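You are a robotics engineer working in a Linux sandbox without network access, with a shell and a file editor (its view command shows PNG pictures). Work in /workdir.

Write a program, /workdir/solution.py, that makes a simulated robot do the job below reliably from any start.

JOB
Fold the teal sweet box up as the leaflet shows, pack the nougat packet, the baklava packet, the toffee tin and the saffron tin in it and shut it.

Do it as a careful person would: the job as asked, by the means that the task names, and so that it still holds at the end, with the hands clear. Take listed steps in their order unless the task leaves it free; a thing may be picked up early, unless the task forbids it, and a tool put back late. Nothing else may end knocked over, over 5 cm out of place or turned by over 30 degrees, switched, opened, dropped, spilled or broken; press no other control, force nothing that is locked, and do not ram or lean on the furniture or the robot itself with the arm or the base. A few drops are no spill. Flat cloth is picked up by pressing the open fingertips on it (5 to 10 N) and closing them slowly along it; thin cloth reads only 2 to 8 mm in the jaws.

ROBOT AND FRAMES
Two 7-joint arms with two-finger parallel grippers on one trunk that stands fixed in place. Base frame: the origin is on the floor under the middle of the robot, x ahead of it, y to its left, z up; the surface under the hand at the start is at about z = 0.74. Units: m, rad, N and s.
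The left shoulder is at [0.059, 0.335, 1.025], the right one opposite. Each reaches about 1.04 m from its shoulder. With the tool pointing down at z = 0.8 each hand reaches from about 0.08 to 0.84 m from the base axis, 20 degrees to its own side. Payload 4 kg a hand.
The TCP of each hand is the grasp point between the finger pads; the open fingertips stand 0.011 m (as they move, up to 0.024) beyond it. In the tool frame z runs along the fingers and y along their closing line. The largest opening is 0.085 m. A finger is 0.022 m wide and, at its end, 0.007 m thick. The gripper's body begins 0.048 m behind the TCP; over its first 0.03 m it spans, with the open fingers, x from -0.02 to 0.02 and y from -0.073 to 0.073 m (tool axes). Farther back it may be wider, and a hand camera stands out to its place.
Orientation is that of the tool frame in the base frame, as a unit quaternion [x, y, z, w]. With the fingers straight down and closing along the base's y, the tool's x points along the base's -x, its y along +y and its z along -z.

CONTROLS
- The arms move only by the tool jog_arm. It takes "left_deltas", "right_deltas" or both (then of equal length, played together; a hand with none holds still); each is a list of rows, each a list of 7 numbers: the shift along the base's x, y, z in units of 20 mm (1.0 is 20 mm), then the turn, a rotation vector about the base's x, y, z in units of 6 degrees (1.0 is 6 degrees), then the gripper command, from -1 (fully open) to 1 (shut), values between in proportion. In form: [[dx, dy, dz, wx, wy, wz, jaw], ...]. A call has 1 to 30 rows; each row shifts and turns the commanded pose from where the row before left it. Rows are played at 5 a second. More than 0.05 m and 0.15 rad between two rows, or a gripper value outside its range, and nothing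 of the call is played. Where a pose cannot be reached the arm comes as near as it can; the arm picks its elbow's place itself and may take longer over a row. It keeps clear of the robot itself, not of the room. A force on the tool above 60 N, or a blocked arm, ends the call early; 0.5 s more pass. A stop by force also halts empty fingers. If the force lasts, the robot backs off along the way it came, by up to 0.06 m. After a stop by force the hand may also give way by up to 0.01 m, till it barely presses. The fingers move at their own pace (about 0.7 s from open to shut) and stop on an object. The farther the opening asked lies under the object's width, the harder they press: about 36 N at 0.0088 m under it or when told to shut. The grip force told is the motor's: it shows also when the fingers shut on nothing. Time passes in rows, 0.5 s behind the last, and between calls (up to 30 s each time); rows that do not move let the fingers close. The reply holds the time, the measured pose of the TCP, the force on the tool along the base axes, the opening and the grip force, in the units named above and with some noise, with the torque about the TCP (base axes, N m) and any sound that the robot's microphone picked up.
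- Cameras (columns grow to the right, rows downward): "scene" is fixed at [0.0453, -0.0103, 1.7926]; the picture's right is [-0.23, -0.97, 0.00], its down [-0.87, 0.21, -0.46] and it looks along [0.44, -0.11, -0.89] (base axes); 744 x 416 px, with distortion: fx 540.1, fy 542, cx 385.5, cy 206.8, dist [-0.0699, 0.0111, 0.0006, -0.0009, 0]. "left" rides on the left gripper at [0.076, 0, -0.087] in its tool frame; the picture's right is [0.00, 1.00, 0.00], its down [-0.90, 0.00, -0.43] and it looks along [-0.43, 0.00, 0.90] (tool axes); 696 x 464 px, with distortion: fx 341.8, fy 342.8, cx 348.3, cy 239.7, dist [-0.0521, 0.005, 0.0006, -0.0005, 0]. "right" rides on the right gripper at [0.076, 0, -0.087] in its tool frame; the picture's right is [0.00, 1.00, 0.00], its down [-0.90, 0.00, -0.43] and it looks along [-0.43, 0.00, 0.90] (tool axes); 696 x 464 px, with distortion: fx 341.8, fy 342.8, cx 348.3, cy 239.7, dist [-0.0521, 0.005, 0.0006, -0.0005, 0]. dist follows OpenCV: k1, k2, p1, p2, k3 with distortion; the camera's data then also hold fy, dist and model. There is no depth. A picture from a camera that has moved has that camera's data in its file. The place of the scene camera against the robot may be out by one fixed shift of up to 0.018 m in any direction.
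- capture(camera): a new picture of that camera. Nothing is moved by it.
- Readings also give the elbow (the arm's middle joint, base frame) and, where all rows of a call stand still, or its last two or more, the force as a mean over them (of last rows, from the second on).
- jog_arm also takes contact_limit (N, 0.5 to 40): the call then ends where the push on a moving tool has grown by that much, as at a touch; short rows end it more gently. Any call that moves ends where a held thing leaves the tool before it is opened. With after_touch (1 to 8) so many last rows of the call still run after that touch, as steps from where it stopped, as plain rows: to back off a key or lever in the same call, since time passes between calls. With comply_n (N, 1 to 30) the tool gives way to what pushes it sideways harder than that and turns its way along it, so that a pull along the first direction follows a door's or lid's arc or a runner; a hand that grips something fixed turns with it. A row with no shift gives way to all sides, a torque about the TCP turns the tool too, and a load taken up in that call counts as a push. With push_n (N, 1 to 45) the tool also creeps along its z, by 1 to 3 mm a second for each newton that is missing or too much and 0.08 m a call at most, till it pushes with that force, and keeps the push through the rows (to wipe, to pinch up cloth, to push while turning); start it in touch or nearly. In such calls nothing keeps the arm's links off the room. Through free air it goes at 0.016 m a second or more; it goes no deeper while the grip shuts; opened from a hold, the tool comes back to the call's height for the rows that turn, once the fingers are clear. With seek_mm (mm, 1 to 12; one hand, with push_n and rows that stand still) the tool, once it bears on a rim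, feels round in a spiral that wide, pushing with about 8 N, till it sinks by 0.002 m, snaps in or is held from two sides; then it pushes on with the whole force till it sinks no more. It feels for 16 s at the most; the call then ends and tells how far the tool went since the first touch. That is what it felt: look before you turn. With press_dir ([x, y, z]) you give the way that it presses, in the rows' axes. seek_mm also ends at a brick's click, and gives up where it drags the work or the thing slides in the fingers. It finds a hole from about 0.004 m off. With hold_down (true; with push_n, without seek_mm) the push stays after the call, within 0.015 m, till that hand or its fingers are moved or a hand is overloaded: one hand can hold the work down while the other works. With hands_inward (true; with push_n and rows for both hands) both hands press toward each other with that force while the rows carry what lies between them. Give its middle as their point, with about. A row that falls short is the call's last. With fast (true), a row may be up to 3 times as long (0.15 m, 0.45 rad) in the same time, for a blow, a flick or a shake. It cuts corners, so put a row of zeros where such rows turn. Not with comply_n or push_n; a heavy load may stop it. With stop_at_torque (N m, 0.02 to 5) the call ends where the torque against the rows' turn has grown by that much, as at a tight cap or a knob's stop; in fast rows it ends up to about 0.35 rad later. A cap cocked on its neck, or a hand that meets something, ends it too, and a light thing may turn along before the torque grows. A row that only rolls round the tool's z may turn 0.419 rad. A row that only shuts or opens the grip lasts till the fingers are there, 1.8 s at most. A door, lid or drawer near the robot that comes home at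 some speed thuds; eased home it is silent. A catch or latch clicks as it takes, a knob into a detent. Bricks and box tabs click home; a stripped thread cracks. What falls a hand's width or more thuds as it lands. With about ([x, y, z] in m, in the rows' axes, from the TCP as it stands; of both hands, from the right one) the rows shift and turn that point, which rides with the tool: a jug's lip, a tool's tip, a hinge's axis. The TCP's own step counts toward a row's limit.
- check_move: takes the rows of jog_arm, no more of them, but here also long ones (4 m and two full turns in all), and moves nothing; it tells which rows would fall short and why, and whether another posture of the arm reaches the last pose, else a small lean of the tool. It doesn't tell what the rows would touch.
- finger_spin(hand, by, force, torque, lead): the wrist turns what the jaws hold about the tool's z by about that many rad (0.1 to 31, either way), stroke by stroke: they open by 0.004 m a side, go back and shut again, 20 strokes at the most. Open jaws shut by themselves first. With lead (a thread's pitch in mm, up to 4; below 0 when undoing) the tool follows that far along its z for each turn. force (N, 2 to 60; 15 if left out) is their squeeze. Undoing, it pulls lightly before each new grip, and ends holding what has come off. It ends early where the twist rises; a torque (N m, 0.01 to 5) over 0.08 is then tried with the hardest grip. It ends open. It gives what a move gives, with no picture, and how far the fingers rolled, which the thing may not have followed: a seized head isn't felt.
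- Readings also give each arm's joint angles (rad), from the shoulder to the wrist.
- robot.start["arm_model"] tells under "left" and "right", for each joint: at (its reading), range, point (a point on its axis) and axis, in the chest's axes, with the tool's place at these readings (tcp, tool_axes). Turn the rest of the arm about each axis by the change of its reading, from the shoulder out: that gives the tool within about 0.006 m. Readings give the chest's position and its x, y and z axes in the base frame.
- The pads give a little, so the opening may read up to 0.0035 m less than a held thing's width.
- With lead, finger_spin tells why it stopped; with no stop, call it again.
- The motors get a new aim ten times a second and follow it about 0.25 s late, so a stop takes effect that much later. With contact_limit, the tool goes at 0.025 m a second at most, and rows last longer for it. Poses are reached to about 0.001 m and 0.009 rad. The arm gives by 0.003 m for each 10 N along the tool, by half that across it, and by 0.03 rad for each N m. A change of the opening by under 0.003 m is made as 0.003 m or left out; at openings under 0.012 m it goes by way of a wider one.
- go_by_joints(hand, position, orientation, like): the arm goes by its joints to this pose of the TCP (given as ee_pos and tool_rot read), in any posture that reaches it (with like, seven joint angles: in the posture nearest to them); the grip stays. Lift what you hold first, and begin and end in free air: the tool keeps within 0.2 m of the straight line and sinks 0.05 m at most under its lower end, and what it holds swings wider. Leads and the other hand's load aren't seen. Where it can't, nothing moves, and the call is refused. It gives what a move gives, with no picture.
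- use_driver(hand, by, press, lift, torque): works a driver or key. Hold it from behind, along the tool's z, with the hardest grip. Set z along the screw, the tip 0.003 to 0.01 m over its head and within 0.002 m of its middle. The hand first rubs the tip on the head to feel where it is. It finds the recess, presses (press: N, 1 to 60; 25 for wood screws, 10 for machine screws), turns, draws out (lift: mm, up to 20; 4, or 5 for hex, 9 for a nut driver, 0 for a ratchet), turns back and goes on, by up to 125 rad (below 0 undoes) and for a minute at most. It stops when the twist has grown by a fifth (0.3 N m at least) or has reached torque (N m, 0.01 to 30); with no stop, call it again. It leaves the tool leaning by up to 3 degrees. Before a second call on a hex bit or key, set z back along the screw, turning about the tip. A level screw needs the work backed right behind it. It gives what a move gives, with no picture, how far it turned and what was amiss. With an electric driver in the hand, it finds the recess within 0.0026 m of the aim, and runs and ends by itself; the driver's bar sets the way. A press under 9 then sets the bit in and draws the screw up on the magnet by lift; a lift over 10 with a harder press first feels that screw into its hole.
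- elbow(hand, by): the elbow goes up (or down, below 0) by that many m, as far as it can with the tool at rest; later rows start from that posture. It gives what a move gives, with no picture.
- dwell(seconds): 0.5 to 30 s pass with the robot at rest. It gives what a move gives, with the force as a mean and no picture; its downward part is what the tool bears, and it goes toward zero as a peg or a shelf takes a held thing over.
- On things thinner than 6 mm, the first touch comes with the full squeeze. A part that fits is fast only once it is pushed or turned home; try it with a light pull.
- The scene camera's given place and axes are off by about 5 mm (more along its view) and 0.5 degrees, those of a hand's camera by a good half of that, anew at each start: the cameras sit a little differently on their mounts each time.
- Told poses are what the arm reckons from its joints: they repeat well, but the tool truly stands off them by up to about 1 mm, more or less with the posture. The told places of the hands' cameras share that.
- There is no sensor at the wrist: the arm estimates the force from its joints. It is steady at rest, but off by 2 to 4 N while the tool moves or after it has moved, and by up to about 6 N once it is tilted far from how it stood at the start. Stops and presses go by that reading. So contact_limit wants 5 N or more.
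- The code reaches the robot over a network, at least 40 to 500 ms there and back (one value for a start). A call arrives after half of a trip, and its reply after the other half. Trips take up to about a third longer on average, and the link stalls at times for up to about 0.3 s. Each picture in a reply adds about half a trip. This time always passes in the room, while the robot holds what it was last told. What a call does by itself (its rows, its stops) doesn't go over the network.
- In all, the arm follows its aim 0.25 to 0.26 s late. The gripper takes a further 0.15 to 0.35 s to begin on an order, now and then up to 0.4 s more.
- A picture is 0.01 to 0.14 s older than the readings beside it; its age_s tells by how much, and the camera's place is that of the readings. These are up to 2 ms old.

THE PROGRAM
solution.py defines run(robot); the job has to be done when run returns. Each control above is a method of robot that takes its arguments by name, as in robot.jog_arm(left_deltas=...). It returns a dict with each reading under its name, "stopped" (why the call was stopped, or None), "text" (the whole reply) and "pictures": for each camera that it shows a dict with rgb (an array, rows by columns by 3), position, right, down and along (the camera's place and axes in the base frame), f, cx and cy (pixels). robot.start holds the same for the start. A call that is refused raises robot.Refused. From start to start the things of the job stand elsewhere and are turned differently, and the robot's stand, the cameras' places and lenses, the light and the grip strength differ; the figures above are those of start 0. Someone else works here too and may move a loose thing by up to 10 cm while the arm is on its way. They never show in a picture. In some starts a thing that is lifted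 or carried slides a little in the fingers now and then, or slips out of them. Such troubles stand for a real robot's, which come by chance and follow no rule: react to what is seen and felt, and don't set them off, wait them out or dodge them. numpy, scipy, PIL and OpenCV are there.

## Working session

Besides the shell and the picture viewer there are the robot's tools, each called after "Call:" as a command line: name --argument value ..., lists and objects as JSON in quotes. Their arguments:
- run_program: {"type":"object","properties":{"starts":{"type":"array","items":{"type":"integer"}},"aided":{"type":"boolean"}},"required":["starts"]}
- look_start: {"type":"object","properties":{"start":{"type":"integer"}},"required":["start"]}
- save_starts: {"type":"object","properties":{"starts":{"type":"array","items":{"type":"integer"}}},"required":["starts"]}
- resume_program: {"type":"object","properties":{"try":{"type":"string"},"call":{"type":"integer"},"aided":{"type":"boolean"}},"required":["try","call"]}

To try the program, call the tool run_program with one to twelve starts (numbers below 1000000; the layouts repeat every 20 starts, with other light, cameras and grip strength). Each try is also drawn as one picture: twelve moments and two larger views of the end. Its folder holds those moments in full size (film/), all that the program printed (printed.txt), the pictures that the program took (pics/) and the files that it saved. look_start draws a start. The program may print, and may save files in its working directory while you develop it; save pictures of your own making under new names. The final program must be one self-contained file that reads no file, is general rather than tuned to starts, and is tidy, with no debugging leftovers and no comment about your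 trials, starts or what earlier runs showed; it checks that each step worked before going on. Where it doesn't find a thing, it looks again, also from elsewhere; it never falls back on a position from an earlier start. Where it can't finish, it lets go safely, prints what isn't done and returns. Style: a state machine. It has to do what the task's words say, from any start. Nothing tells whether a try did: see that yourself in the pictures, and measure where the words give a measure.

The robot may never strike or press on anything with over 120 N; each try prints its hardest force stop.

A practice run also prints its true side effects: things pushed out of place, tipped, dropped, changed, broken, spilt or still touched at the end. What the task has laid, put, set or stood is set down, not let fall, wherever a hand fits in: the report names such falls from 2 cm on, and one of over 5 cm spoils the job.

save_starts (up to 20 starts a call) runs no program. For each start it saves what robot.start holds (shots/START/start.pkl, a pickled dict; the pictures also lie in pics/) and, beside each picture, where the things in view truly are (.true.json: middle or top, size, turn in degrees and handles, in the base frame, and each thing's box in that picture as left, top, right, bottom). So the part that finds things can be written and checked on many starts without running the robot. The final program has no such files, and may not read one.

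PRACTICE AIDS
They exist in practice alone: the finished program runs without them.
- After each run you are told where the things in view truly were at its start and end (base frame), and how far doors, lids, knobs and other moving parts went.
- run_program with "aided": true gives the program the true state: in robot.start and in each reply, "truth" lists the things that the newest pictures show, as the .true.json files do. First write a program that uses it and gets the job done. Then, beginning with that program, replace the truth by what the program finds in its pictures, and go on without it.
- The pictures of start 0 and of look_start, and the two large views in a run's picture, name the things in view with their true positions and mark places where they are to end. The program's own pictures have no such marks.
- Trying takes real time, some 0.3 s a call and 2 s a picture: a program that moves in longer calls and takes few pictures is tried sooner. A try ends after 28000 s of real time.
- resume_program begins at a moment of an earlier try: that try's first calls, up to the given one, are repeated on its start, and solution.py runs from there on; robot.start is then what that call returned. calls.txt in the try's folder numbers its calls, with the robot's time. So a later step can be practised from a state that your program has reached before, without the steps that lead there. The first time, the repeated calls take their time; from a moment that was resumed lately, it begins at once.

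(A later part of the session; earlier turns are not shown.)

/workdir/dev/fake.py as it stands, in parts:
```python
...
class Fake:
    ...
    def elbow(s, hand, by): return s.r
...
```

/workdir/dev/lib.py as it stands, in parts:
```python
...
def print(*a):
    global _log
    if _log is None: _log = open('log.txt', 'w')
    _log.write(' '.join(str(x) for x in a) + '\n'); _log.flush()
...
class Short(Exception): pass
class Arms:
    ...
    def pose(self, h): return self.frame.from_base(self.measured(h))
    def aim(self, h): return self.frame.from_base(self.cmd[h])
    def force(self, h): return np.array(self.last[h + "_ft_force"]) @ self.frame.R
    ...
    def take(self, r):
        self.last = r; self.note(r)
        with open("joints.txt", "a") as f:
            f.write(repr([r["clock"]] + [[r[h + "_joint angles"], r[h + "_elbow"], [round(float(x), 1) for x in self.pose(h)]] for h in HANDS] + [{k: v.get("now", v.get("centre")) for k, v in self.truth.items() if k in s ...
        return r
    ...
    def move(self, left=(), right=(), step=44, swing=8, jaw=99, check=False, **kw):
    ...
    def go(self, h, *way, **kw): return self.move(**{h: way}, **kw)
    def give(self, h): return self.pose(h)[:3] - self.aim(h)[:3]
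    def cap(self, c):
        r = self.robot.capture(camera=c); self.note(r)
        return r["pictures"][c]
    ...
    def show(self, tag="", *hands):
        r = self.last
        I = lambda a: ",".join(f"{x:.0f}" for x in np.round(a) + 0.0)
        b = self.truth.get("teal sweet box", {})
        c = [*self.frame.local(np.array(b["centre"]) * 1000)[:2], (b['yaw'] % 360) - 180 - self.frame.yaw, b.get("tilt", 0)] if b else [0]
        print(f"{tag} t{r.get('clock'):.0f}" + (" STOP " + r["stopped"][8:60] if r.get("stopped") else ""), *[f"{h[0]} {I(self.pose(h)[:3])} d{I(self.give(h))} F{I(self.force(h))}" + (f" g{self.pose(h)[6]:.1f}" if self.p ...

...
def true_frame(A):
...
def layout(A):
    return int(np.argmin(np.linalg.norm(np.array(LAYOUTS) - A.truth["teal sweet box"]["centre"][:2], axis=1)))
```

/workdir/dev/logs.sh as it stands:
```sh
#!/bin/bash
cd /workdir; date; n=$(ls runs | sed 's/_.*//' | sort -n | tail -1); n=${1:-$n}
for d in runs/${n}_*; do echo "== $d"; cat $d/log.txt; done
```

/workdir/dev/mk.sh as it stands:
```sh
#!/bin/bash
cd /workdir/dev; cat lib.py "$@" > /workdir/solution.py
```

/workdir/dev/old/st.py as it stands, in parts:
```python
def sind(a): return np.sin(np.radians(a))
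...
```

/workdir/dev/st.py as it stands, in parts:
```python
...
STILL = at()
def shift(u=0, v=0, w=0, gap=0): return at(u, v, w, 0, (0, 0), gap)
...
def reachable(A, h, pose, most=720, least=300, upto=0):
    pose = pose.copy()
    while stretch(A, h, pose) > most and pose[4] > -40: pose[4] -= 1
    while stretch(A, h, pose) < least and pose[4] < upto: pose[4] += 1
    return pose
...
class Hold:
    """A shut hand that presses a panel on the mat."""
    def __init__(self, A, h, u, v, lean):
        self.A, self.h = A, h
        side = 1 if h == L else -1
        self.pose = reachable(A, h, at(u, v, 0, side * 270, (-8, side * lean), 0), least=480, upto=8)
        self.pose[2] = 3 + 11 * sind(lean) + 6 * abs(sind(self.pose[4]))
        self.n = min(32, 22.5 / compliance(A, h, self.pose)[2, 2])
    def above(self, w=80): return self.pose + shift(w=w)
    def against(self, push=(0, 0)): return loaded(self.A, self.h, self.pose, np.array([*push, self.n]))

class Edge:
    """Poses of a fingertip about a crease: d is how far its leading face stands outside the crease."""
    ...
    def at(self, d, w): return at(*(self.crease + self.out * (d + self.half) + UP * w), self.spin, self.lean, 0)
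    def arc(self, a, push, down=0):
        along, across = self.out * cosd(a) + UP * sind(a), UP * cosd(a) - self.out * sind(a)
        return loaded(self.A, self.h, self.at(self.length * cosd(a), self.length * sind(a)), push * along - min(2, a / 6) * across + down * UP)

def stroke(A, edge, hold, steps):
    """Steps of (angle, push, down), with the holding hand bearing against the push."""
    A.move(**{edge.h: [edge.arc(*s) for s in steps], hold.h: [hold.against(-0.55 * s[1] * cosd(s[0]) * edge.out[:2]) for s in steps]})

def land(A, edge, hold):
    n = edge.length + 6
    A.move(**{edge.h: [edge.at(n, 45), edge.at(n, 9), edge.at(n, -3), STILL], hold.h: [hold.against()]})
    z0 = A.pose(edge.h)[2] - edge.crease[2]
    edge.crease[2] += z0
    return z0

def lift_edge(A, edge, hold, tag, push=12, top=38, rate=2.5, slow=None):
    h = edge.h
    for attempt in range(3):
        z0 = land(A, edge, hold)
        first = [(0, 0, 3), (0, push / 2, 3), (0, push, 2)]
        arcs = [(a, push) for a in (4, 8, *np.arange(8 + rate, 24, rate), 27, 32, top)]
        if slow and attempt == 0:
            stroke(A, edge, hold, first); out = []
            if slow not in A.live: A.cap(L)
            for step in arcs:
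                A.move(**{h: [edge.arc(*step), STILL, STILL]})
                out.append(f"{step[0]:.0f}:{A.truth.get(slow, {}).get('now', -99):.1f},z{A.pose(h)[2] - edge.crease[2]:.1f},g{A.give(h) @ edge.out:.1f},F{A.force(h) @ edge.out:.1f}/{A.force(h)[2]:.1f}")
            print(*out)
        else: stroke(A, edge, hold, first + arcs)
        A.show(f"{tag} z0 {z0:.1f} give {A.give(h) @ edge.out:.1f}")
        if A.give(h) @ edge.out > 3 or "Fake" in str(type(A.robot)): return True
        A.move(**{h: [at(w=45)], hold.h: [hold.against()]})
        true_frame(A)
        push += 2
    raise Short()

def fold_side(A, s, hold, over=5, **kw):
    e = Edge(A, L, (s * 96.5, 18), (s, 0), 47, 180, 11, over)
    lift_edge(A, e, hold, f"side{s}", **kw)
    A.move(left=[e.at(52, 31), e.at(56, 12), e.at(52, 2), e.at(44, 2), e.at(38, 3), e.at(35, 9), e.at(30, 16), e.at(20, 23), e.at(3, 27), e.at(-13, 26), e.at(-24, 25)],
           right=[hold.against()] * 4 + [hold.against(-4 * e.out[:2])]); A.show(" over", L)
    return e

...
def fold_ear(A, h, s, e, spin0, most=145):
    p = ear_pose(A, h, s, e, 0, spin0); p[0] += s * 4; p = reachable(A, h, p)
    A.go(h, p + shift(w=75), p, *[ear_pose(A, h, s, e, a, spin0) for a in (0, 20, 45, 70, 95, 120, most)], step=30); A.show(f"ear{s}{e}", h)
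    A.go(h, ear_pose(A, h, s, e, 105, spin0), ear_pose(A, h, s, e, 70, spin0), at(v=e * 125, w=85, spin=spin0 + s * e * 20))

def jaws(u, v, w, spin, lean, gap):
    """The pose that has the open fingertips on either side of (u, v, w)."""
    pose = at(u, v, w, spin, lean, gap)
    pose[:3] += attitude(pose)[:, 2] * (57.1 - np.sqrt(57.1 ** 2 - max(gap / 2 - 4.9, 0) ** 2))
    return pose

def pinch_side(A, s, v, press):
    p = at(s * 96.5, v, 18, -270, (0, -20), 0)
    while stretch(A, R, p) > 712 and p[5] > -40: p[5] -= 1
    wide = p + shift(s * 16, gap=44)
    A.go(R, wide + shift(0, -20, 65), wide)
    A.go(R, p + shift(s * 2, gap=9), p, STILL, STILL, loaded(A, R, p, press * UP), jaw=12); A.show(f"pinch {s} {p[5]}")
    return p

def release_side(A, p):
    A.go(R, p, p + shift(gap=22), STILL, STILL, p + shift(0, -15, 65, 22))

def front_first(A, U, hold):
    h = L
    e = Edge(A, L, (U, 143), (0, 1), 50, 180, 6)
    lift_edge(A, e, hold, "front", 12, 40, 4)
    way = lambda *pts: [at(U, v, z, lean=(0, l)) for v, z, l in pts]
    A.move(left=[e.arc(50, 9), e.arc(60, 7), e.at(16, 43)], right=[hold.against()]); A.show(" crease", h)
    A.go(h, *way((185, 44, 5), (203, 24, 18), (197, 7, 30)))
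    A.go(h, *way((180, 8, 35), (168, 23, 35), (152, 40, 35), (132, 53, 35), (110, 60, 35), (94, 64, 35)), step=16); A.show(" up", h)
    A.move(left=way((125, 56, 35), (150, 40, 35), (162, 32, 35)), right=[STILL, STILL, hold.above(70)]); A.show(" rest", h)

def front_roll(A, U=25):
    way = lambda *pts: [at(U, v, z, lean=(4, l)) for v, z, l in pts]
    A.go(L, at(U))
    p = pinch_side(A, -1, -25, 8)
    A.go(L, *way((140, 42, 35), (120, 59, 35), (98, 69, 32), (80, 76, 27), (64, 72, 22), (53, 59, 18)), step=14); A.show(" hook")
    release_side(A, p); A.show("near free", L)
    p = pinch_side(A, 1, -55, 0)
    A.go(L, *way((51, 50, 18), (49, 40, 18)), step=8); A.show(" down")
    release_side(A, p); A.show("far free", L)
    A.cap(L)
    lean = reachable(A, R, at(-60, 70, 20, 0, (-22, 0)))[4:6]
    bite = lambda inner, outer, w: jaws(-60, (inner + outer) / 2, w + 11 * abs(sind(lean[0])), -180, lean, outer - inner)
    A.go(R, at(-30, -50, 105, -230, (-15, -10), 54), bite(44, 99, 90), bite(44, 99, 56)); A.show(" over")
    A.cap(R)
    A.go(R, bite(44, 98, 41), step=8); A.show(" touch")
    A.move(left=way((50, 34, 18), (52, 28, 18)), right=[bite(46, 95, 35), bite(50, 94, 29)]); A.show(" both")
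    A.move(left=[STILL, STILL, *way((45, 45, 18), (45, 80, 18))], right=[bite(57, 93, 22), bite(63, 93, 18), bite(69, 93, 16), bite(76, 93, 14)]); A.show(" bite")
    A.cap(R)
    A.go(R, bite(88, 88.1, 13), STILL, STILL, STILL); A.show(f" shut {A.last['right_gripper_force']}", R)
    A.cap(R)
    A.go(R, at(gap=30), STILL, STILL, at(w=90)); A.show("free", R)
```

View /workdir/tmp/a.png

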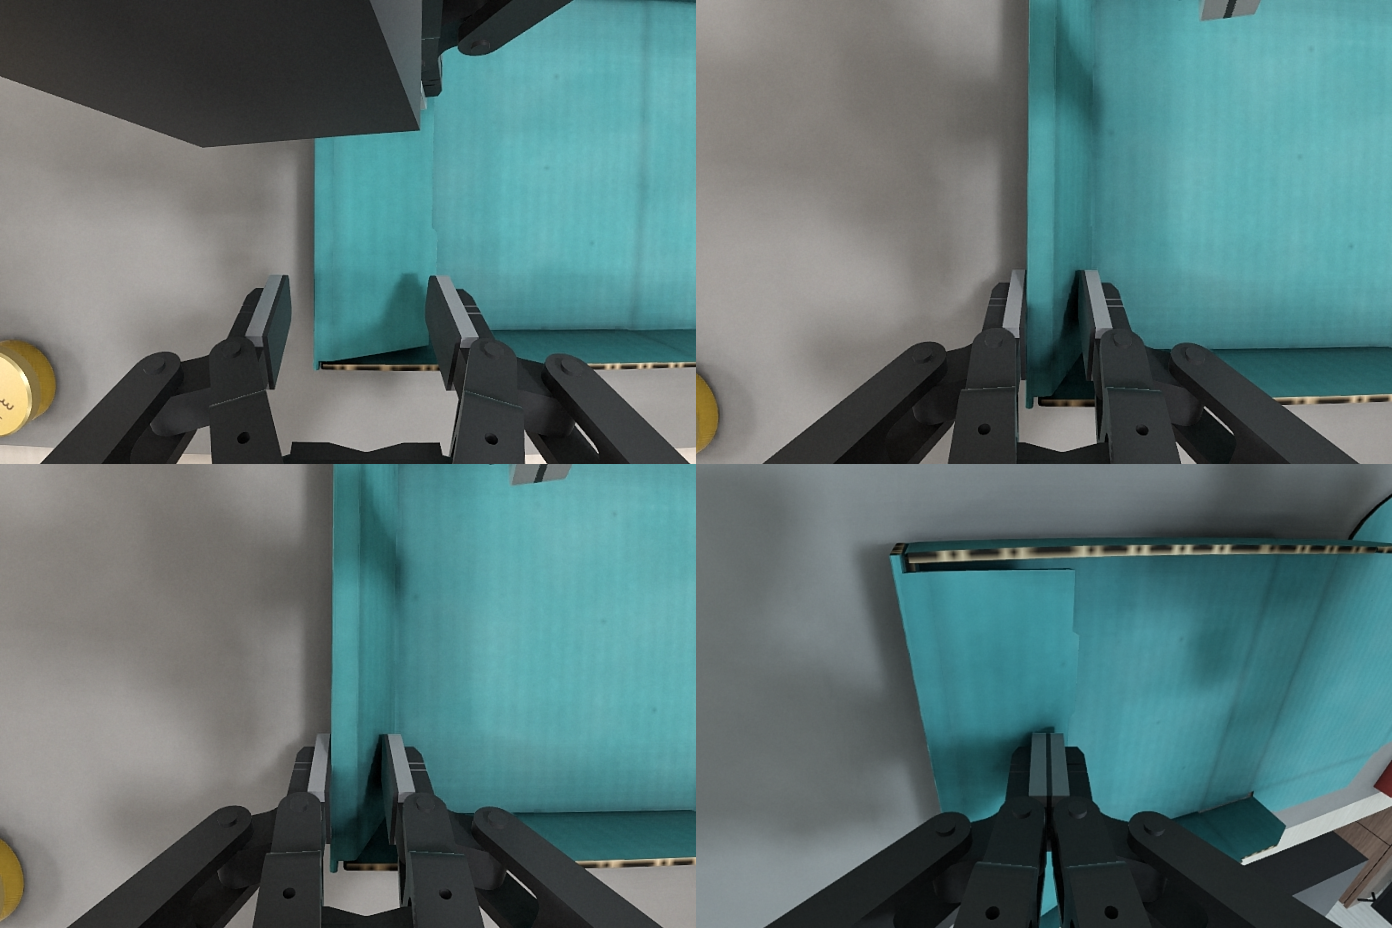

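```bash
cd /workdir/dev
python3 - <<'E'
s=open('st.py').read()
a=s.index('def lift_edge'); b=s.index('def fold_side')
s=s[:a]+'''def lift_edge(A, edge, hold, tag, arcs):
    h = edge.h
    push = arcs[0][1]
    for attempt in range(3):
        z0 = land(A, edge, hold)
        stroke(A, edge, hold, [(0, 0, 3), (0, push / 2, 3), (0, push, 2)] + arcs)
        A.show(f"{tag} z0 {z0:.1f} give {A.give(h) @ edge.out:.1f}")
        if A.give(h) @ edge.out > 2.5 or "Fake" in str(type(A.robot)): return True
        A.move(**{h: [at(w=45)], hold.h: [hold.against()]})
        true_frame(A)
    raise Short()

'''+s[b:]
s=s.replace('''def fold_side(A, s, hold, over=5, **kw):''','''def fold_side(A, s, hold, over=1):''')
s=s.replace('''lift_edge(A, e, hold, f"side{s}", **kw)''','''lift_edge(A, e, hold, f"side{s}", [(4, 22), (8, 22), (12, 22), (16, 22), (20, 21), (25, 19), (31, 16), (38, 13)] if s < 0 else [(4, 18), (8, 18), (12, 18), (16, 18), (20, 17), (25, 16), (31, 14), (38, 12)])''')
s=s.replace("self.n = min(32, 22.5 /","self.n = min(32, 25 /")
a=s.index('def front_first(')
s=s[:a]+'''def front_first(A, U, hold):
    h = L
    e = Edge(A, L, (U, 103), (0, 1), 90.5, 180, 6, 2)
    lift_edge(A, e, hold, "front", [(a, 11) for a in (3, 6, 10, 14, 18, 23, 28, 33)] + [(38, 9)])
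    way = lambda *pts: [at(U, v, z, lean=(0, l)) for v, z, l in pts]
    A.move(left=way((190, 56, 3), (207, 34, 15), (208, 7, 28)), right=[hold.against()]); A.show(" out", h)
    A.go(h, *way((192, 7, 33), (184, 17, 35), (172, 32, 35), (155, 48, 35), (135, 58, 35), (112, 64, 35), (94, 66, 35)), step=20); A.show(" up", h)
    A.move(left=way((125, 62, 35), (150, 48, 35), (164, 36, 35)), right=[STILL, STILL, hold.above(70)]); A.show(" rest", h)

def front_roll(A, U=0):
    way = lambda u, *pts: [at(u, v, z, lean=(4, l)) for v, z, l in pts]
    A.go(L, at(U))
    p = pinch_side(A, -1, -20, 12)
    A.go(L, *way(U, (148, 50, 35), (128, 70, 35), (104, 84, 35), (92, 86, 35)), step=16); A.show(" raise")
    A.go(L, *way(U, (78, 84, 32), (66, 77, 27), (57, 68, 22), (53, 59, 18)), step=14); A.show(" hook")
    release_side(A, p); A.show("near free", L)
    p = pinch_side(A, 1, -55, 0)
    A.go(L, *way(U, (51, 50, 18), (49, 40, 18)), step=8); A.show(" down")
    release_side(A, p); A.show("far free", L)

def click(A, biter, U, lean):
    bite = lambda inner, outer, w, l=0: jaws(U, (inner + outer) / 2, w + 11 * abs(sind(lean)), KEEP_SPIN[biter], (lean, l), outer - inner)
    def test(tag, *way):
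        r = A.go(biter, *way); A.show(f" {tag} {A.last[biter + '_gripper_force']}", biter)
        return A.pose(biter)[6] < 13
    for b in ((55, 94, 20), (61, 94, 13), (66, 94, 9)): test(b[0], bite(*b))
    for tag, way in (("shut", [bite(85, 85.1, 10), STILL, STILL, STILL]), ("up", [bite(85, 85.1, 14), STILL, STILL]), ("lean+", [bite(85, 85.1, 13, 10), STILL, STILL]),
                     ("lean++", [bite(85, 85.1, 13, 20), STILL, STILL]), ("lean-", [bite(85, 85.1, 12, -8), STILL, STILL]), ("back", [bite(85, 85.1, 12, 8), STILL, STILL])):
        if test(tag, *way): break
    A.cap(biter)
    test("square", bite(88, 88.1, 9), STILL, STILL)
    test("open", at(gap=26), STILL, STILL, STILL)
    test("out", at(w=70))
    A.cap(biter)
KEEP_SPIN = {R: -180, L: 180}
'''
open('st.py','w').write(s)
E
cat > e15.py <<'E'

def run(robot):
    A = Arms(robot)
    if robot.start["clock"] > 5:
        A.cap("scene"); true_frame(A); A.show("resumed")
        A.move(left=[at(45, 48, 50), at(90, 90, 110, lean=(10, 25))], right=[jaws(-60, 72, 31, -180, (-22, 0), 44)]); A.show("left off")
        A.cap(R)
        click(A, R, -60, -22)
        return
    k = layout(A)
    true_frame(A)
    hold = Hold(A, R, 40, -12, 24)
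    A.move(left=[at(-100, 170, 170, 180, (0, 0), 0)], right=[hold.above(110) + shift(v=-60)], fast=True)
    A.take(robot.elbow(hand=R, by=0.3))
    A.cap("scene")
    A.move(left=[at(-160, 18, 80)], right=[hold.above(12), hold.above(0)])
    try:
        e = fold_side(A, -1, hold)
        old, hold = hold, Hold(A, R, -40, -12, 24)
        far = reachable(A, L, at(150, 30, 85, 180, (-5, 0)))
        A.move(left=[e.at(-3, 45), e.at(16, 85) + shift(v=50), at(0, 90, 95), far], right=[old.above(0), old.above(14), hold.above(14), hold.above(0)])
        true_frame(A)
        e = fold_side(A, 1, hold)
        true_frame(A)
        A.move(left=[e.at(-3, 45), e.at(16, 85), reachable(A, L, at(120, 125, 90, 180, (0, 8)))], right=[hold.against()])
        fold_ear(A, L, 1, 1, 180)
        fold_ear(A, L, -1, 1, 180)
        A.cap("scene")
        true_frame(A)
        front_first(A, -20, hold)
        true_frame(A)
        front_roll(A)
    except Short: print("gave up")
E
./mk.sh st.py e15.py; python3 fake.py 0 5; tail -2 /workdir/tmp/log.txt
```

```text
0 ok 66.8 29
5 ok 66.8 29
 down t65 l 0,49,40 d0,0,0 F0,0,0 r 97,-55,18 d0,0,0 F0,0,0  
far free t67 l 0,49,40 d0,0,0 F0,0,0  
```

Call:
resume_program --try "016_start2" --call 40 --aided true

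```text
start 2: the program ran to its end; ended at 124 s after 17 calls; force stops 0; side effects: none; picture: runs/017_start2/film.png
truly, at the start (base frame, m): teal sweet box middle [0.506, 0.046, 0.745], turned -179.0 degrees; nougat packet middle [0.618, 0.392, 0.752], turned 2.0 degrees; teal sweet box inside top [0.506, 0.045, 0.747], turned -179.0 degrees; baklava packet middle [0.38, -0.351, 0.754], turned 83.0 degrees; toffee tin middle [0.375, 0.328, 0.753], turned -130.0 degrees; saffron tin middle [0.642, -0.374, 0.753], turned 72.0 degrees; teal sweet box wall top middle [0.503, 0.19, 0.745], turned to -0.0 degrees (shut 90.0, open 0.0); teal sweet box inner wall middle [0.503, 0.217, 0.745], turned to 0.0 degrees (shut 90.0, open 0.0); teal sweet box front wall middle [0.504, 0.162, 0.745], turned to -0.0 degrees (shut 90.0, open 0.0); teal sweet box lid middle [0.511, -0.18, 0.745], turned to 0.0 degrees (shut 90.0, open 0.0); teal sweet box left front ear middle [0.624, 0.166, 0.745], turned to -0.0 degrees (shut 90.0, open 0.0); teal sweet box right front ear middle [0.383, 0.161, 0.745], turned to -0.0 degrees (shut 90.0, open 0.0); teal sweet box lid flap middle [0.513, -0.286, 0.745], turned to 0.0 degrees (shut 90.0, open 0.0); teal sweet box right lid wing middle [0.4, -0.185, 0.745], turned to 0.0 degrees (shut 90.0, open 0.0); teal sweet box left lid wing middle [0.621, -0.181, 0.745], turned to 0.0 degrees (shut 90.0, open 0.0); teal sweet box back wall middle [0.508, -0.069, 0.745], turned to -0.0 degrees (shut 90.0, open 0.0)
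truly, at the end (base frame, m): teal sweet box middle [0.514, 0.046, 0.746], turned -179.0 degrees; nougat packet middle [0.618, 0.393, 0.752], turned 2.0 degrees; teal sweet box inside top [0.514, 0.044, 0.747], turned -179.0 degrees; baklava packet middle [0.38, -0.351, 0.754], turned 83.0 degrees; toffee tin middle [0.376, 0.328, 0.753], turned -130.0 degrees; saffron tin middle [0.642, -0.374, 0.753], turned 72.0 degrees; teal sweet box right front ear middle [0.444, 0.133, 0.77], turned to 89.6 degrees (shut 90.0, open 0.0); teal sweet box wall top middle [0.512, 0.134, 0.795], turned to 73.3 degrees (shut 90.0, open 0.0); teal sweet box inner wall middle [0.512, 0.13, 0.772], turned to 105.5 degrees (shut 90.0, open 0.0); teal sweet box front wall middle [0.512, 0.137, 0.77], turned to 89.8 degrees (shut 90.0, open 0.0); teal sweet box left front ear middle [0.58, 0.135, 0.77], turned to 89.6 degrees (shut 90.0, open 0.0); teal sweet box right side middle [0.416, 0.044, 0.77], turned to 88.5 degrees (shut 90.0, open 0.0); teal sweet box left side middle [0.611, 0.047, 0.77], turned to 88.4 degrees (shut 90.0, open 0.0); grey work mat middle [0.507, -0.013, 0.742], turned -89.0 degrees; teal sweet box right back ear middle [0.419, -0.071, 0.769], turned to 0.0 degrees (shut 90.0, open 0.0); teal sweet box back wall middle [0.516, -0.07, 0.746], turned to -0.0 degrees (shut 90.0, open 0.0)
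truly, parts that move: teal sweet box wall top turns from 90 (shut) to 0 (open) degrees: -0 at the start, -0 to 98.5 on the way, 73.3 at the end; teal sweet box inner wall turns from 90 (shut) to 0 (open) degrees: 0 at the start, 0 to 109.3 on the way, 105.5 at the end; teal sweet box front wall turns from 90 (shut) to 0 (open) degrees: -0 at the start, -0 to 90.9 on the way, 89.8 at the end; teal sweet box lid turns from 90 (shut) to 0 (open) degrees: 0 at the start, 0 to 0 on the way, 0 at the end; teal sweet box left front ear turns from 90 (shut) to 0 (open) degrees: -0 at the start, -0 to 137.8 on the way, 89.6 at the end; teal sweet box right front ear turns from 90 (shut) to 0 (open) degrees: -0 at the start, -0 to 140.5 on the way, 89.6 at the end; teal sweet box lid flap turns from 90 (shut) to 0 (open) degrees: 0 at the start, 0 to 0 on the way, 0 at the end; teal sweet box right lid wing turns from 90 (shut) to 0 (open) degrees: 0 at the start, 0 to 0 on the way, 0 at the end
```

Call:
run_program --starts '[0,5,9]' --aided true

```text
start 0: the program ran to its end; ended at 65 s after 29 calls; force stops 0; side effects: sweet box is still touched; picture: runs/018_start0/film.png
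truly, at the start (base frame, m): teal sweet box middle [0.493, -0.027, 0.745], turned 178.0 degrees; nougat packet middle [0.588, 0.276, 0.754], turned -2.0 degrees; teal sweet box inside top [0.493, -0.029, 0.747], turned 178.0 degrees; baklava packet middle [0.361, -0.489, 0.753], turned -121.0 degrees; toffee tin middle [0.412, 0.365, 0.749], turned 15.0 degrees; saffron tin middle [0.612, -0.437, 0.753], turned -107.0 degrees; teal sweet box inner wall middle [0.498, 0.143, 0.745], turned to 0.0 degrees (shut 90.0, open 0.0); teal sweet box wall top middle [0.497, 0.116, 0.745], turned to -0.0 degrees (shut 90.0, open 0.0); teal sweet box front wall middle [0.496, 0.089, 0.745], turned to -0.0 degrees (shut 90.0, open 0.0); teal sweet box left front ear middle [0.617, 0.086, 0.745], turned to -0.0 degrees (shut 90.0, open 0.0); teal sweet box right front ear middle [0.376, 0.094, 0.745], turned to -0.0 degrees (shut 90.0, open 0.0); teal sweet box lid middle [0.486, -0.253, 0.745], turned to 0.0 degrees (shut 90.0, open 0.0); teal sweet box back wall middle [0.489, -0.143, 0.745], turned to -0.0 degrees (shut 90.0, open 0.0); teal sweet box left lid wing middle [0.596, -0.26, 0.745], turned to 0.0 degrees (shut 90.0, open 0.0); teal sweet box right lid wing middle [0.375, -0.253, 0.745], turned to 0.0 degrees (shut 90.0, open 0.0); teal sweet box lid flap middle [0.482, -0.359, 0.745], turned to 0.0 degrees (shut 90.0, open 0.0)
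truly, at the end (base frame, m): teal sweet box middle [0.495, -0.025, 0.745], turned 178.0 degrees; nougat packet middle [0.588, 0.276, 0.754], turned -2.0 degrees; teal sweet box inside top [0.495, -0.027, 0.747], turned 178.0 degrees; baklava packet middle [0.361, -0.489, 0.753], turned -121.0 degrees; toffee tin middle [0.412, 0.365, 0.749], turned 15.0 degrees; grey work mat middle [0.491, -0.087, 0.742], turned -92.0 degrees; teal sweet box inner wall middle [0.5, 0.145, 0.746], turned to 0.1 degrees (shut 90.0, open 0.0); teal sweet box right side middle [0.388, -0.022, 0.767], turned to 63.9 degrees (shut 90.0, open 0.0); teal sweet box wall top middle [0.499, 0.118, 0.746], turned to -0.1 degrees (shut 90.0, open 0.0); teal sweet box front wall middle [0.498, 0.091, 0.746], turned to 0.0 degrees (shut 90.0, open 0.0); teal sweet box back wall middle [0.491, -0.141, 0.745], turned to 0.1 degrees (shut 90.0, open 0.0); teal sweet box right front ear middle [0.415, 0.076, 0.779], turned to 70.1 degrees (shut 90.0, open 0.0); teal sweet box right back ear middle [0.384, -0.137, 0.767], turned to 0.0 degrees (shut 90.0, open 0.0); teal sweet box left front ear middle [0.581, 0.071, 0.779], turned to 69.9 degrees (shut 90.0, open 0.0); teal sweet box left side middle [0.602, -0.028, 0.767], turned to 62.7 degrees (shut 90.0, open 0.0); teal sweet box left back ear middle [0.599, -0.143, 0.767], turned to 0.0 degrees (shut 90.0, open 0.0)
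truly, parts that move: teal sweet box inner wall turns from 90 (shut) to 0 (open) degrees: 0 at the start, 0 to 0.1 on the way, 0.1 at the end; teal sweet box wall top turns from 90 (shut) to 0 (open) degrees: -0 at the start, -0.2 to -0 on the way, -0.1 at the end; teal sweet box front wall turns from 90 (shut) to 0 (open) degrees: -0 at the start, -0 to 0.1 on the way, 0 at the end; teal sweet box left front ear turns from 90 (shut) to 0 (open) degrees: -0 at the start, -0 to 138.8 on the way, 69.9 at the end; teal sweet box right front ear turns from 90 (shut) to 0 (open) degrees: -0 at the start, -0 to 139.2 on the way, 70.1 at the end; teal sweet box lid turns from 90 (shut) to 0 (open) degrees: 0 at the start, 0 to 0 on the way, 0 at the end; teal sweet box back wall turns from 90 (shut) to 0 (open) degrees: -0 at the start, -0 to 0.1 on the way, 0.1 at the end; teal sweet box left lid wing turns from 90 (shut) to 0 (open) degrees: 0 at the start, 0 to 0 on the way, 0 at the end

start 5: the program ran to its end; ended at 67 s after 29 calls; force stops 0; side effects: sweet box is still touched; picture: runs/018_start5/film.png
truly, at the start (base frame, m): teal sweet box middle [0.649, 0.129, 0.745], turned 177.0 degrees; nougat packet middle [0.604, 0.545, 0.75], turned 36.0 degrees; teal sweet box inside top [0.649, 0.128, 0.747], turned 177.0 degrees; baklava packet middle [0.61, -0.377, 0.75], turned 9.0 degrees; toffee tin middle [0.731, 0.431, 0.753], turned 42.0 degrees; saffron tin middle [0.658, -0.282, 0.753], turned -64.0 degrees; teal sweet box right front ear middle [0.534, 0.252, 0.745], turned to -0.0 degrees (shut 90.0, open 0.0); teal sweet box right side middle [0.528, 0.135, 0.745], turned to 0.0 degrees (shut 90.0, open 0.0); teal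 sweet box front wall middle [0.654, 0.245, 0.745], turned to -0.0 degrees (shut 90.0, open 0.0); teal sweet box wall top middle [0.655, 0.272, 0.745], turned to -0.0 degrees (shut 90.0, open 0.0); teal sweet box inner wall middle [0.656, 0.299, 0.745], turned to 0.0 degrees (shut 90.0, open 0.0); teal sweet box right lid wing middle [0.528, -0.095, 0.745], turned to 0.0 degrees (shut 90.0, open 0.0); teal sweet box right back ear middle [0.523, 0.019, 0.745], turned to 0.0 degrees (shut 90.0, open 0.0); grey work mat middle [0.646, 0.07, 0.742], turned -93.0 degrees; teal sweet box lid flap middle [0.634, -0.203, 0.745], turned to 0.0 degrees (shut 90.0, open 0.0); teal sweet box lid middle [0.639, -0.097, 0.745], turned to 0.0 degrees (shut 90.0, open 0.0)
truly, at the end (base frame, m): teal sweet box middle [0.652, 0.132, 0.745], turned 177.0 degrees; nougat packet middle [0.604, 0.545, 0.75], turned 36.0 degrees; teal sweet box inside top [0.652, 0.13, 0.747], turned 177.0 degrees; baklava packet middle [0.61, -0.377, 0.75], turned 9.0 degrees; saffron tin middle [0.658, -0.282, 0.753], turned -64.0 degrees; teal sweet box right side middle [0.545, 0.137, 0.767], turned to 64.1 degrees (shut 90.0, open 0.0); grey work mat middle [0.646, 0.07, 0.742], turned -93.0 degrees; teal sweet box inner wall middle [0.661, 0.301, 0.746], turned to 0.1 degrees (shut 90.0, open 0.0); teal sweet box wall top middle [0.659, 0.275, 0.745], turned to -0.1 degrees (shut 90.0, open 0.0); teal sweet box front wall middle [0.658, 0.247, 0.745], turned to 0.0 degrees (shut 90.0, open 0.0); teal sweet box right front ear middle [0.575, 0.234, 0.779], turned to 70.3 degrees (shut 90.0, open 0.0); teal sweet box back wall middle [0.646, 0.016, 0.746], turned to 0.2 degrees (shut 90.0, open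 0.0); teal sweet box right back ear middle [0.54, 0.022, 0.767], turned to -0.0 degrees (shut 90.0, open 0.0); teal sweet box left front ear middle [0.741, 0.224, 0.78], turned to 73.1 degrees (shut 90.0, open 0.0); teal sweet box left side middle [0.76, 0.126, 0.767], turned to 60.5 degrees (shut 90.0, open 0.0); teal sweet box left back ear middle [0.755, 0.011, 0.766], turned to 0.0 degrees (shut 90.0, open 0.0)
truly, parts that move: teal sweet box right front ear turns from 90 (shut) to 0 (open) degrees: -0 at the start, -0 to 139.4 on the way, 70.3 at the end; teal sweet box right side turns from 90 (shut) to 0 (open) degrees: 0 at the start, 0 to 134.1 on the way, 64.1 at the end; teal sweet box front wall turns from 90 (shut) to 0 (open) degrees: -0 at the start, -0 to 0.1 on the way, 0 at the end; teal sweet box wall top turns from 90 (shut) to 0 (open) degrees: -0 at the start, -0.2 to -0 on the way, -0.1 at the end; teal sweet box inner wall turns from 90 (shut) to 0 (open) degrees: 0 at the start, 0 to 0.1 on the way, 0.1 at the end; teal sweet box right lid wing turns from 90 (shut) to 0 (open) degrees: 0 at the start, 0 to 0 on the way, 0 at the end; teal sweet box right back ear turns from 90 (shut) to 0 (open) degrees: 0 at the start, 0 to 0 on the way, -0 at the end; teal sweet box lid flap turns from 90 (shut) to 0 (open) degrees: 0 at the start, 0 to 0 on the way, 0 at the end

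start 9: the program ran to its end; ended at 75 s after 29 calls; force stops 0; side effects: sweet box is still touched; picture: runs/018_start9/film.png
truly, at the start (base frame, m): teal sweet box middle [0.493, 0.194, 0.745], turned -177.0 degrees; nougat packet middle [0.433, 0.478, 0.754], turned -38.0 degrees; teal sweet box inside top [0.494, 0.192, 0.747], turned -177.0 degrees; baklava packet middle [0.39, -0.247, 0.754], turned -143.0 degrees; toffee tin middle [0.608, 0.481, 0.753], turned 85.0 degrees; saffron tin middle [0.585, -0.336, 0.749], turned -106.0 degrees; teal sweet box right lid wing middle [0.394, -0.041, 0.745], turned to 0.0 degrees (shut 90.0, open 0.0); teal sweet box right back ear middle [0.379, 0.073, 0.745], turned to 0.0 degrees (shut 90.0, open 0.0); teal sweet box lid middle [0.504, -0.032, 0.745], turned to 0.0 degrees (shut 90.0, open 0.0); teal sweet box inner wall middle [0.485, 0.363, 0.745], turned to 0.0 degrees (shut 90.0, open 0.0); teal sweet box wall top middle [0.487, 0.337, 0.745], turned to -0.0 degrees (shut 90.0, open 0.0); teal sweet box back wall middle [0.499, 0.078, 0.745], turned to -0.0 degrees (shut 90.0, open 0.0); teal sweet box front wall middle [0.488, 0.309, 0.745], turned to -0.0 degrees (shut 90.0, open 0.0); teal sweet box lid flap middle [0.509, -0.138, 0.745], turned to 0.0 degrees (shut 90.0, open 0.0); teal sweet box right front ear middle [0.367, 0.305, 0.745], turned to -0.0 degrees (shut 90.0, open 0.0); grey work mat middle [0.496, 0.134, 0.742], turned -87.0 degrees
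truly, at the end (base frame, m): teal sweet box middle [0.501, 0.198, 0.745], turned -178.0 degrees; nougat packet middle [0.433, 0.479, 0.754], turned -38.0 degrees; teal sweet box inside top [0.501, 0.196, 0.747], turned -178.0 degrees; toffee tin middle [0.608, 0.481, 0.753], turned 85.0 degrees; teal sweet box right side middle [0.394, 0.194, 0.767], turned to 64.3 degrees (shut 90.0, open 0.0); grey work mat middle [0.497, 0.134, 0.742], turned -87.0 degrees; teal sweet box inner wall middle [0.496, 0.367, 0.746], turned to -0.5 degrees (shut 90.0, open 0.0); teal sweet box wall top middle [0.497, 0.341, 0.746], turned to -0.7 degrees (shut 90.0, open 0.0); teal sweet box front wall middle [0.498, 0.313, 0.746], turned to 0.6 degrees (shut 90.0, open 0.0); teal sweet box right front ear middle [0.416, 0.293, 0.779], turned to 70.9 degrees (shut 90.0, open 0.0); teal sweet box back wall middle [0.504, 0.082, 0.746], turned to 0.2 degrees (shut 90.0, open 0.0); teal sweet box right back ear middle [0.398, 0.079, 0.767], turned to 0.0 degrees (shut 90.0, open 0.0); teal sweet box left front ear middle [0.582, 0.296, 0.78], turned to 73.4 degrees (shut 90.0, open 0.0); teal sweet box left side middle [0.609, 0.201, 0.767], turned to 61.2 degrees (shut 90.0, open 0.0); teal sweet box left back ear middle [0.612, 0.085, 0.766], turned to 0.1 degrees (shut 90.0, open 0.0); teal sweet box lid middle [0.508, -0.029, 0.746], turned to -0.3 degrees (shut 90.0, open 0.0)
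truly, parts that move: teal sweet box right lid wing turns from 90 (shut) to 0 (open) degrees: 0 at the start, 0 to 0 on the way, 0 at the end; teal sweet box right back ear turns from 90 (shut) to 0 (open) degrees: 0 at the start, 0 to 0 on the way, 0 at the end; teal sweet box lid turns from 90 (shut) to 0 (open) degrees: 0 at the start, -0.3 to 0 on the way, -0.3 at the end; teal sweet box inner wall turns from 90 (shut) to 0 (open) degrees: 0 at the start, -0.5 to 0 on the way, -0.5 at the end; teal sweet box wall top turns from 90 (shut) to 0 (open) degrees: -0 at the start, -0.7 to -0 on the way, -0.7 at the end; teal sweet box back wall turns from 90 (shut) to 0 (open) degrees: -0 at the start, -0 to 0.2 on the way, 0.2 at the end; teal sweet box front wall turns from 90 (shut) to 0 (open) degrees: -0 at the start, -0 to 0.6 on the way, 0.6 at the end; teal sweet box lid flap turns from 90 (shut) to 0 (open) degrees: 0 at the start, 0 to 0 on the way, 0 at the end
```

```bash
cd /workdir/dev; ./logs.sh 017; ./logs.sh 018
```

```text
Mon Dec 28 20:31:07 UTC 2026
== runs/017_start2
resumed t99 l 25,52,35 d0,0,0 F-2,-1,9 r -60,74,32 d0,0,0 F-1,-2,-1 g44.4 rfe=92 iw=23 wt=98 fw=91 lfe=90 rs=90 ls=90 
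left off t101 l 88,92,103 d-2,2,-7 F-1,-1,1 r -59,73,31 d0,1,2 F-3,-1,2 g44.8 rfe=90 iw=21 
 55 1.2 t103 r -59,75,24 d0,0,2 F-3,-3,5 g39.2 iw=33 
 61 4.0 t104 r -58,77,17 d1,0,1 F-1,-2,1 g33.5 iw=46 
 66 3.1 t106 r -59,81,14 d1,1,2 F-1,-2,2 g26.8 iw=57 
 shut 19.5 t108 r -59,86,14 d1,0,0 F0,0,0 g22.0 iw=72 wt=90 box0,3,0,0
 up 18.3 t110 r -60,85,18 d0,0,0 F0,1,-3 g19.2 iw=84 wt=82 
 lean+ 22.3 t112 r -60,85,17 d0,0,-1 F0,0,-2 g15.2 iw=98 wt=73 bw=-2 box-4,-4,-2,1
 lean++ 20.8 t113 r -60,85,16 d0,0,-1 F-1,-3,0 g14.4 iw=100 box-6,-6,-4,11
 lean- 15.7 t116 r -61,87,18 d-1,2,1 F-1,1,2 g14.4 iw=109 wt=69 fw=91 bw=0 box-1,-3,0,1
 back 22.2 t118 r -60,85,16 d0,0,0 F-1,-1,-2 g9.2 wt=72 bw=-3 box-2,-6,-1,8
 square 21.1 t120 r -58,87,16 d2,-1,2 F1,-1,5 g9.2 bw=0 box2,-1,0,0
 open 0.0 t122 r -58,87,16 d2,-1,2 F-1,1,0 g26.4 iw=106 box2,0,0,0
 out 0.0 t123 r -60,88,70 d0,0,0 F1,-1,-4 g26.4  box2,0,0,0
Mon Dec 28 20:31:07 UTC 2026
== runs/018_start0
side-1 z0 0.1 give 0.1 t14 l -139,20,27 d0,1,-1 F1,0,2 r 41,-12,8 d11,3,21 F5,2,28 rs=2 
side-1 z0 -0.1 give 8.5 t19 l -147,19,26 d-8,0,-2 F-10,-1,2 r 41,-12,8 d11,3,21 F5,0,27 rs=34 
 over t22 l -88,18,24 d-4,0,-1 F-6,-1,2 rs=133 
side1 z0 0.5 give 10.0 t29 l 147,21,27 d10,2,5 F18,-1,6 r -44,-13,7 d0,3,16 F-5,1,27 ls=33 rs=66 box-2,1,0,0
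 over t32 l 87,19,28 d3,1,2 F6,1,2 ls=131 box-2,1,0,0
ear11 t38 l 66,61,13 d0,0,0 F0,0,1 lfe=139 ls=63 
ear-11 t46 l -66,61,14 d0,0,0 F1,1,1 lfe=70 rfe=139 rs=64 
front z0 -0.3 give 0.0 t53 l -21,176,55 d0,0,0 F1,0,1 r -42,-13,7 d4,0,16 F-1,-4,26 rfe=70 
front z0 0.2 give 0.1 t59 l -21,176,55 d0,0,0 F0,-1,0 r -42,-13,7 d4,0,16 F-1,-4,26  
front z0 0.2 give 0.3 t64 l -20,176,55 d1,0,1 F0,1,2 r -42,-13,7 d4,0,16 F-1,-4,26  
gave up
== runs/018_start5
side-1 z0 -0.6 give -0.0 t14 l -139,19,28 d0,0,0 F0,1,0 r 39,-12,7 d11,5,25 F7,2,19 rs=6 
side-1 z0 -0.0 give 5.8 t20 l -145,18,26 d-6,0,-2 F-9,0,0 r 38,-12,7 d10,5,25 F5,0,20 rs=40 
 over t22 l -86,18,25 d-3,0,0 F-7,0,1 rs=134 
side1 z0 -0.6 give 9.6 t30 l 146,20,30 d10,1,9 F16,2,6 r -43,-12,7 d2,5,22 F-7,-4,25 rs=67 ls=36 
 over t33 l 87,19,30 d3,1,3 F4,1,2 ls=129 
ear11 t40 l 67,61,14 d1,0,1 F-2,1,1 ls=60 lfe=139 
ear-11 t48 l -65,60,14 d1,0,1 F0,1,2 rfe=139 lfe=73 
front z0 -0.7 give -0.2 t56 l -21,175,53 d1,0,1 F-1,0,0 r -43,-12,7 d5,3,23 F-3,-5,23 rfe=70 rs=64 
front z0 0.0 give 0.2 t61 l -21,176,53 d0,0,0 F-1,1,0 r -43,-12,6 d6,3,23 F-4,-7,24  
front z0 -0.2 give 0.6 t66 l -20,176,53 d1,1,0 F-1,1,-1 r -43,-12,7 d6,3,23 F-3,-5,23  
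gave up
== runs/018_start9
side-1 z0 -0.6 give -0.3 t16 l -139,19,28 d0,1,0 F2,1,-1 r 39,-12,7 d10,6,25 F5,1,26  
side-1 z0 -0.0 give 8.0 t22 l -147,20,26 d-8,2,-1 F-12,-2,2 r 39,-12,7 d10,6,25 F4,1,26 rs=34 
 over t25 l -87,19,25 d-3,1,0 F-4,0,0 rs=133 
side1 z0 -0.7 give 10.4 t34 l 147,20,27 d10,2,6 F15,-1,3 r -45,-14,6 d-1,4,20 F-9,-4,30 ls=35 rs=67 
 over t37 l 88,20,28 d4,2,4 F6,0,0 ls=130 
ear11 t45 l 67,62,14 d1,1,0 F1,0,0 ls=61 lfe=138 
ear-11 t53 l -64,62,14 d2,1,0 F0,0,0 rfe=138 lfe=73 
front z0 -0.9 give 0.2 t62 l -19,176,53 d1,0,0 F2,0,0 r -44,-14,7 d2,2,21 F-6,-5,29 rfe=71 rs=64 
front z0 0.1 give 0.8 t68 l -19,176,53 d2,1,0 F1,0,0 r -44,-14,6 d2,2,21 F-5,-5,28  
front z0 0.1 give 0.6 t74 l -19,176,54 d2,1,1 F2,0,0 r -44,-14,6 d2,2,21 F-6,-5,28  
gave up
```

```bash
cd /workdir/dev
cat /workdir/runs/017_start2/calls.txt | tail -8
cat > e16.py <<'E'

def slow(A, e, hold, push, down, angles, names):
    z0 = land(A, e, hold)
    stroke(A, e, hold, [(0, 0, down), (0, push / 2, down), (0, push, down * 0.67)]); out = []
    names = ["teal sweet box " + n for n in names]
    if any(n not in A.live for n in names): A.cap("scene")
    if any(n not in A.live for n in names): A.cap(L)
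    for a in angles:
        A.move(**{L: [e.arc(a, push), STILL, STILL]})
        now = "/".join(f"{A.truth.get(n, {}).get('now', -99):.1f}" for n in names)
        out.append(f"{a}:{now},z{A.pose(L)[2] - e.crease[2]:.1f},g{A.give(L) @ e.out:.1f},F{A.force(L) @ e.out:.1f}/{A.force(L)[2]:.1f}")
        if A.give(L) @ e.out < 1.5 and a > 5: break
    print(f"z0 {z0:.1f}", *out); A.show("", R)
    A.move(left=[A.aim(L) + shift(*(e.out[:2] * 30), 3), at(w=90)], right=[hold.against()]); A.show("after", L)

def run(robot):
    A = Arms(robot)
    if robot.start["clock"] > 5:
        A.cap("scene"); true_frame(A); A.cmd[R][6] = 0; A.show("resumed")
        A.go(L, at(50, 88, 75, lean=(12, 18)), at(w=56)); A.show("over", L)
        for w in (48, 43, 38, 32):
            A.go(L, at(w=w), STILL); A.show(f"press {w}")
        A.go(R, at(gap=13), STILL, STILL, STILL); A.show("ease")
        A.go(R, at(gap=0), STILL, STILL, STILL); A.show("again")
        A.go(R, at(gap=26), STILL, STILL, STILL); A.show("open")
        A.go(L, at(w=60), at(90, 90, 110)); A.show("off")
        A.go(R, at(w=70)); A.cap(R); A.show("end")
        return
    k = layout(A)
    true_frame(A)
    hold = Hold(A, R, 40, -12, 24)
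    spin = 90 if k == 2 else 180
    A.move(left=[at(-100, 170, 170, spin, (0, 0), 80 if k == 2 else 0)], right=[hold.above(110) + shift(v=-60)], fast=True)
    A.take(robot.elbow(hand=R, by=0.3))
    A.move(left=[at(-160 if k != 2 else -110, 18, 80)], right=[hold.above(12), hold.above(0)])
    e = Edge(A, L, (-96.5, 18), (-1, 0), 47, spin, 11, {0: 1, 9: 4, 8: 1, 2: -4}[k])
    if k == 2:
        e.crease[2] = 0
        e.at = lambda d, w: jaws(-96.5 - d + 39.9, 18, w + e.crease[2] + 47 * sind(4), 90, (-4, 0), 80)
    slow(A, e, hold, 16 if k == 2 else 22, 10 if k == 8 else 3, (0, 4, 8, 11, 14, 17, 20, 23, 26, 30, 35, 40), ["right side"])
    true_frame(A)
    A.go(L, at(-60, 190, 90, 180, (0, 0), 0), fast=True)
    e = Edge(A, L, (20, 103), (0, 1), 90.5, 180, 6, 5 if k in (0, 8) else 8)
    slow(A, e, hold, 11, 3, (3, 10, 17, 23, 28, 33, 38, 45), ["front wall", "wall top", "inner wall"])
E
./mk.sh st.py e16.py; python3 fake.py 0 2; tail -2 /workdir/tmp/log.txt
```

```text
50 113.2 s jog_arm
51 115.8 s jog_arm
52 117.6 s jog_arm
53 117.9 s capture
54 119.5 s jog_arm
55 121.9 s jog_arm
56 123.2 s jog_arm
57 123.5 s capture
0 ok 21.6 14
2 ok 22.4 14
 t21 r 32,-13,-12 d0,0,0 F0,0,0  
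after t22 l 20,222,90 d0,0,0 F0,0,0  
```

Call:
resume_program --try "017_start2" --call 54 --aided true

```text
start 2: the program ran to its end; ended at 136 s after 12 calls; force stops 0; side effects: none; picture: runs/019_start2/film.png
truly, at the start (base frame, m): teal sweet box middle [0.506, 0.046, 0.745], turned -179.0 degrees; nougat packet middle [0.618, 0.392, 0.752], turned 2.0 degrees; teal sweet box inside top [0.506, 0.045, 0.747], turned -179.0 degrees; baklava packet middle [0.38, -0.351, 0.754], turned 83.0 degrees; toffee tin middle [0.375, 0.328, 0.753], turned -130.0 degrees; saffron tin middle [0.642, -0.374, 0.753], turned 72.0 degrees; teal sweet box wall top middle [0.503, 0.19, 0.745], turned to -0.0 degrees (shut 90.0, open 0.0); teal sweet box inner wall middle [0.503, 0.217, 0.745], turned to 0.0 degrees (shut 90.0, open 0.0); teal sweet box front wall middle [0.504, 0.162, 0.745], turned to -0.0 degrees (shut 90.0, open 0.0); teal sweet box lid middle [0.511, -0.18, 0.745], turned to 0.0 degrees (shut 90.0, open 0.0); teal sweet box left front ear middle [0.624, 0.166, 0.745], turned to -0.0 degrees (shut 90.0, open 0.0); teal sweet box right front ear middle [0.383, 0.161, 0.745], turned to -0.0 degrees (shut 90.0, open 0.0); teal sweet box lid flap middle [0.513, -0.286, 0.745], turned to 0.0 degrees (shut 90.0, open 0.0); teal sweet box right lid wing middle [0.4, -0.185, 0.745], turned to 0.0 degrees (shut 90.0, open 0.0); teal sweet box left lid wing middle [0.621, -0.181, 0.745], turned to 0.0 degrees (shut 90.0, open 0.0); teal sweet box back wall middle [0.508, -0.069, 0.745], turned to -0.0 degrees (shut 90.0, open 0.0)
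truly, at the end (base frame, m): teal sweet box middle [0.514, 0.045, 0.746], turned -179.0 degrees; nougat packet middle [0.618, 0.393, 0.752], turned 2.0 degrees; teal sweet box inside top [0.514, 0.044, 0.747], turned -179.0 degrees; baklava packet middle [0.38, -0.351, 0.754], turned 83.0 degrees; toffee tin middle [0.376, 0.328, 0.753], turned -130.0 degrees; saffron tin middle [0.642, -0.374, 0.753], turned 72.0 degrees; teal sweet box wall top middle [0.513, 0.134, 0.794], turned to 88.5 degrees (shut 90.0, open 0.0); teal sweet box inner wall middle [0.513, 0.13, 0.77], turned to 90.6 degrees (shut 90.0, open 0.0); teal sweet box front wall middle [0.513, 0.137, 0.77], turned to 89.4 degrees (shut 90.0, open 0.0); teal sweet box left front ear middle [0.581, 0.135, 0.77], turned to 89.6 degrees (shut 90.0, open 0.0); teal sweet box right side middle [0.418, 0.044, 0.77], turned to 89.2 degrees (shut 90.0, open 0.0); teal sweet box left side middle [0.611, 0.047, 0.77], turned to 89.2 degrees (shut 90.0, open 0.0); grey work mat middle [0.508, -0.013, 0.742], turned -89.0 degrees; teal sweet box right back ear middle [0.419, -0.071, 0.77], turned to 0.0 degrees (shut 90.0, open 0.0); teal sweet box back wall middle [0.516, -0.071, 0.746], turned to -0.1 degrees (shut 90.0, open 0.0); teal sweet box left back ear middle [0.613, -0.069, 0.77], turned to 0.0 degrees (shut 90.0, open 0.0)
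truly, parts that move: teal sweet box wall top turns from 90 (shut) to 0 (open) degrees: -0 at the start, -0 to 98.5 on the way, 88.5 at the end; teal sweet box inner wall turns from 90 (shut) to 0 (open) degrees: 0 at the start, 0 to 109.3 on the way, 90.6 at the end; teal sweet box front wall turns from 90 (shut) to 0 (open) degrees: -0 at the start, -0 to 90.6 on the way, 89.4 at the end; teal sweet box lid turns from 90 (shut) to 0 (open) degrees: 0 at the start, 0 to 0 on the way, 0 at the end; teal sweet box left front ear turns from 90 (shut) to 0 (open) degrees: -0 at the start, -0 to 90.7 on the way, 89.6 at the end; teal sweet box right front ear turns from 90 (shut) to 0 (open) degrees: -0 at the start, -0 to -0 on the way, -0 at the end; teal sweet box lid flap turns from 90 (shut) to 0 (open) degrees: 0 at the start, 0 to 0 on the way, 0 at the end; teal sweet box right lid wing turns from 90 (shut) to 0 (open) degrees: 0 at the start, 0 to 0 on the way, 0 at the end
```

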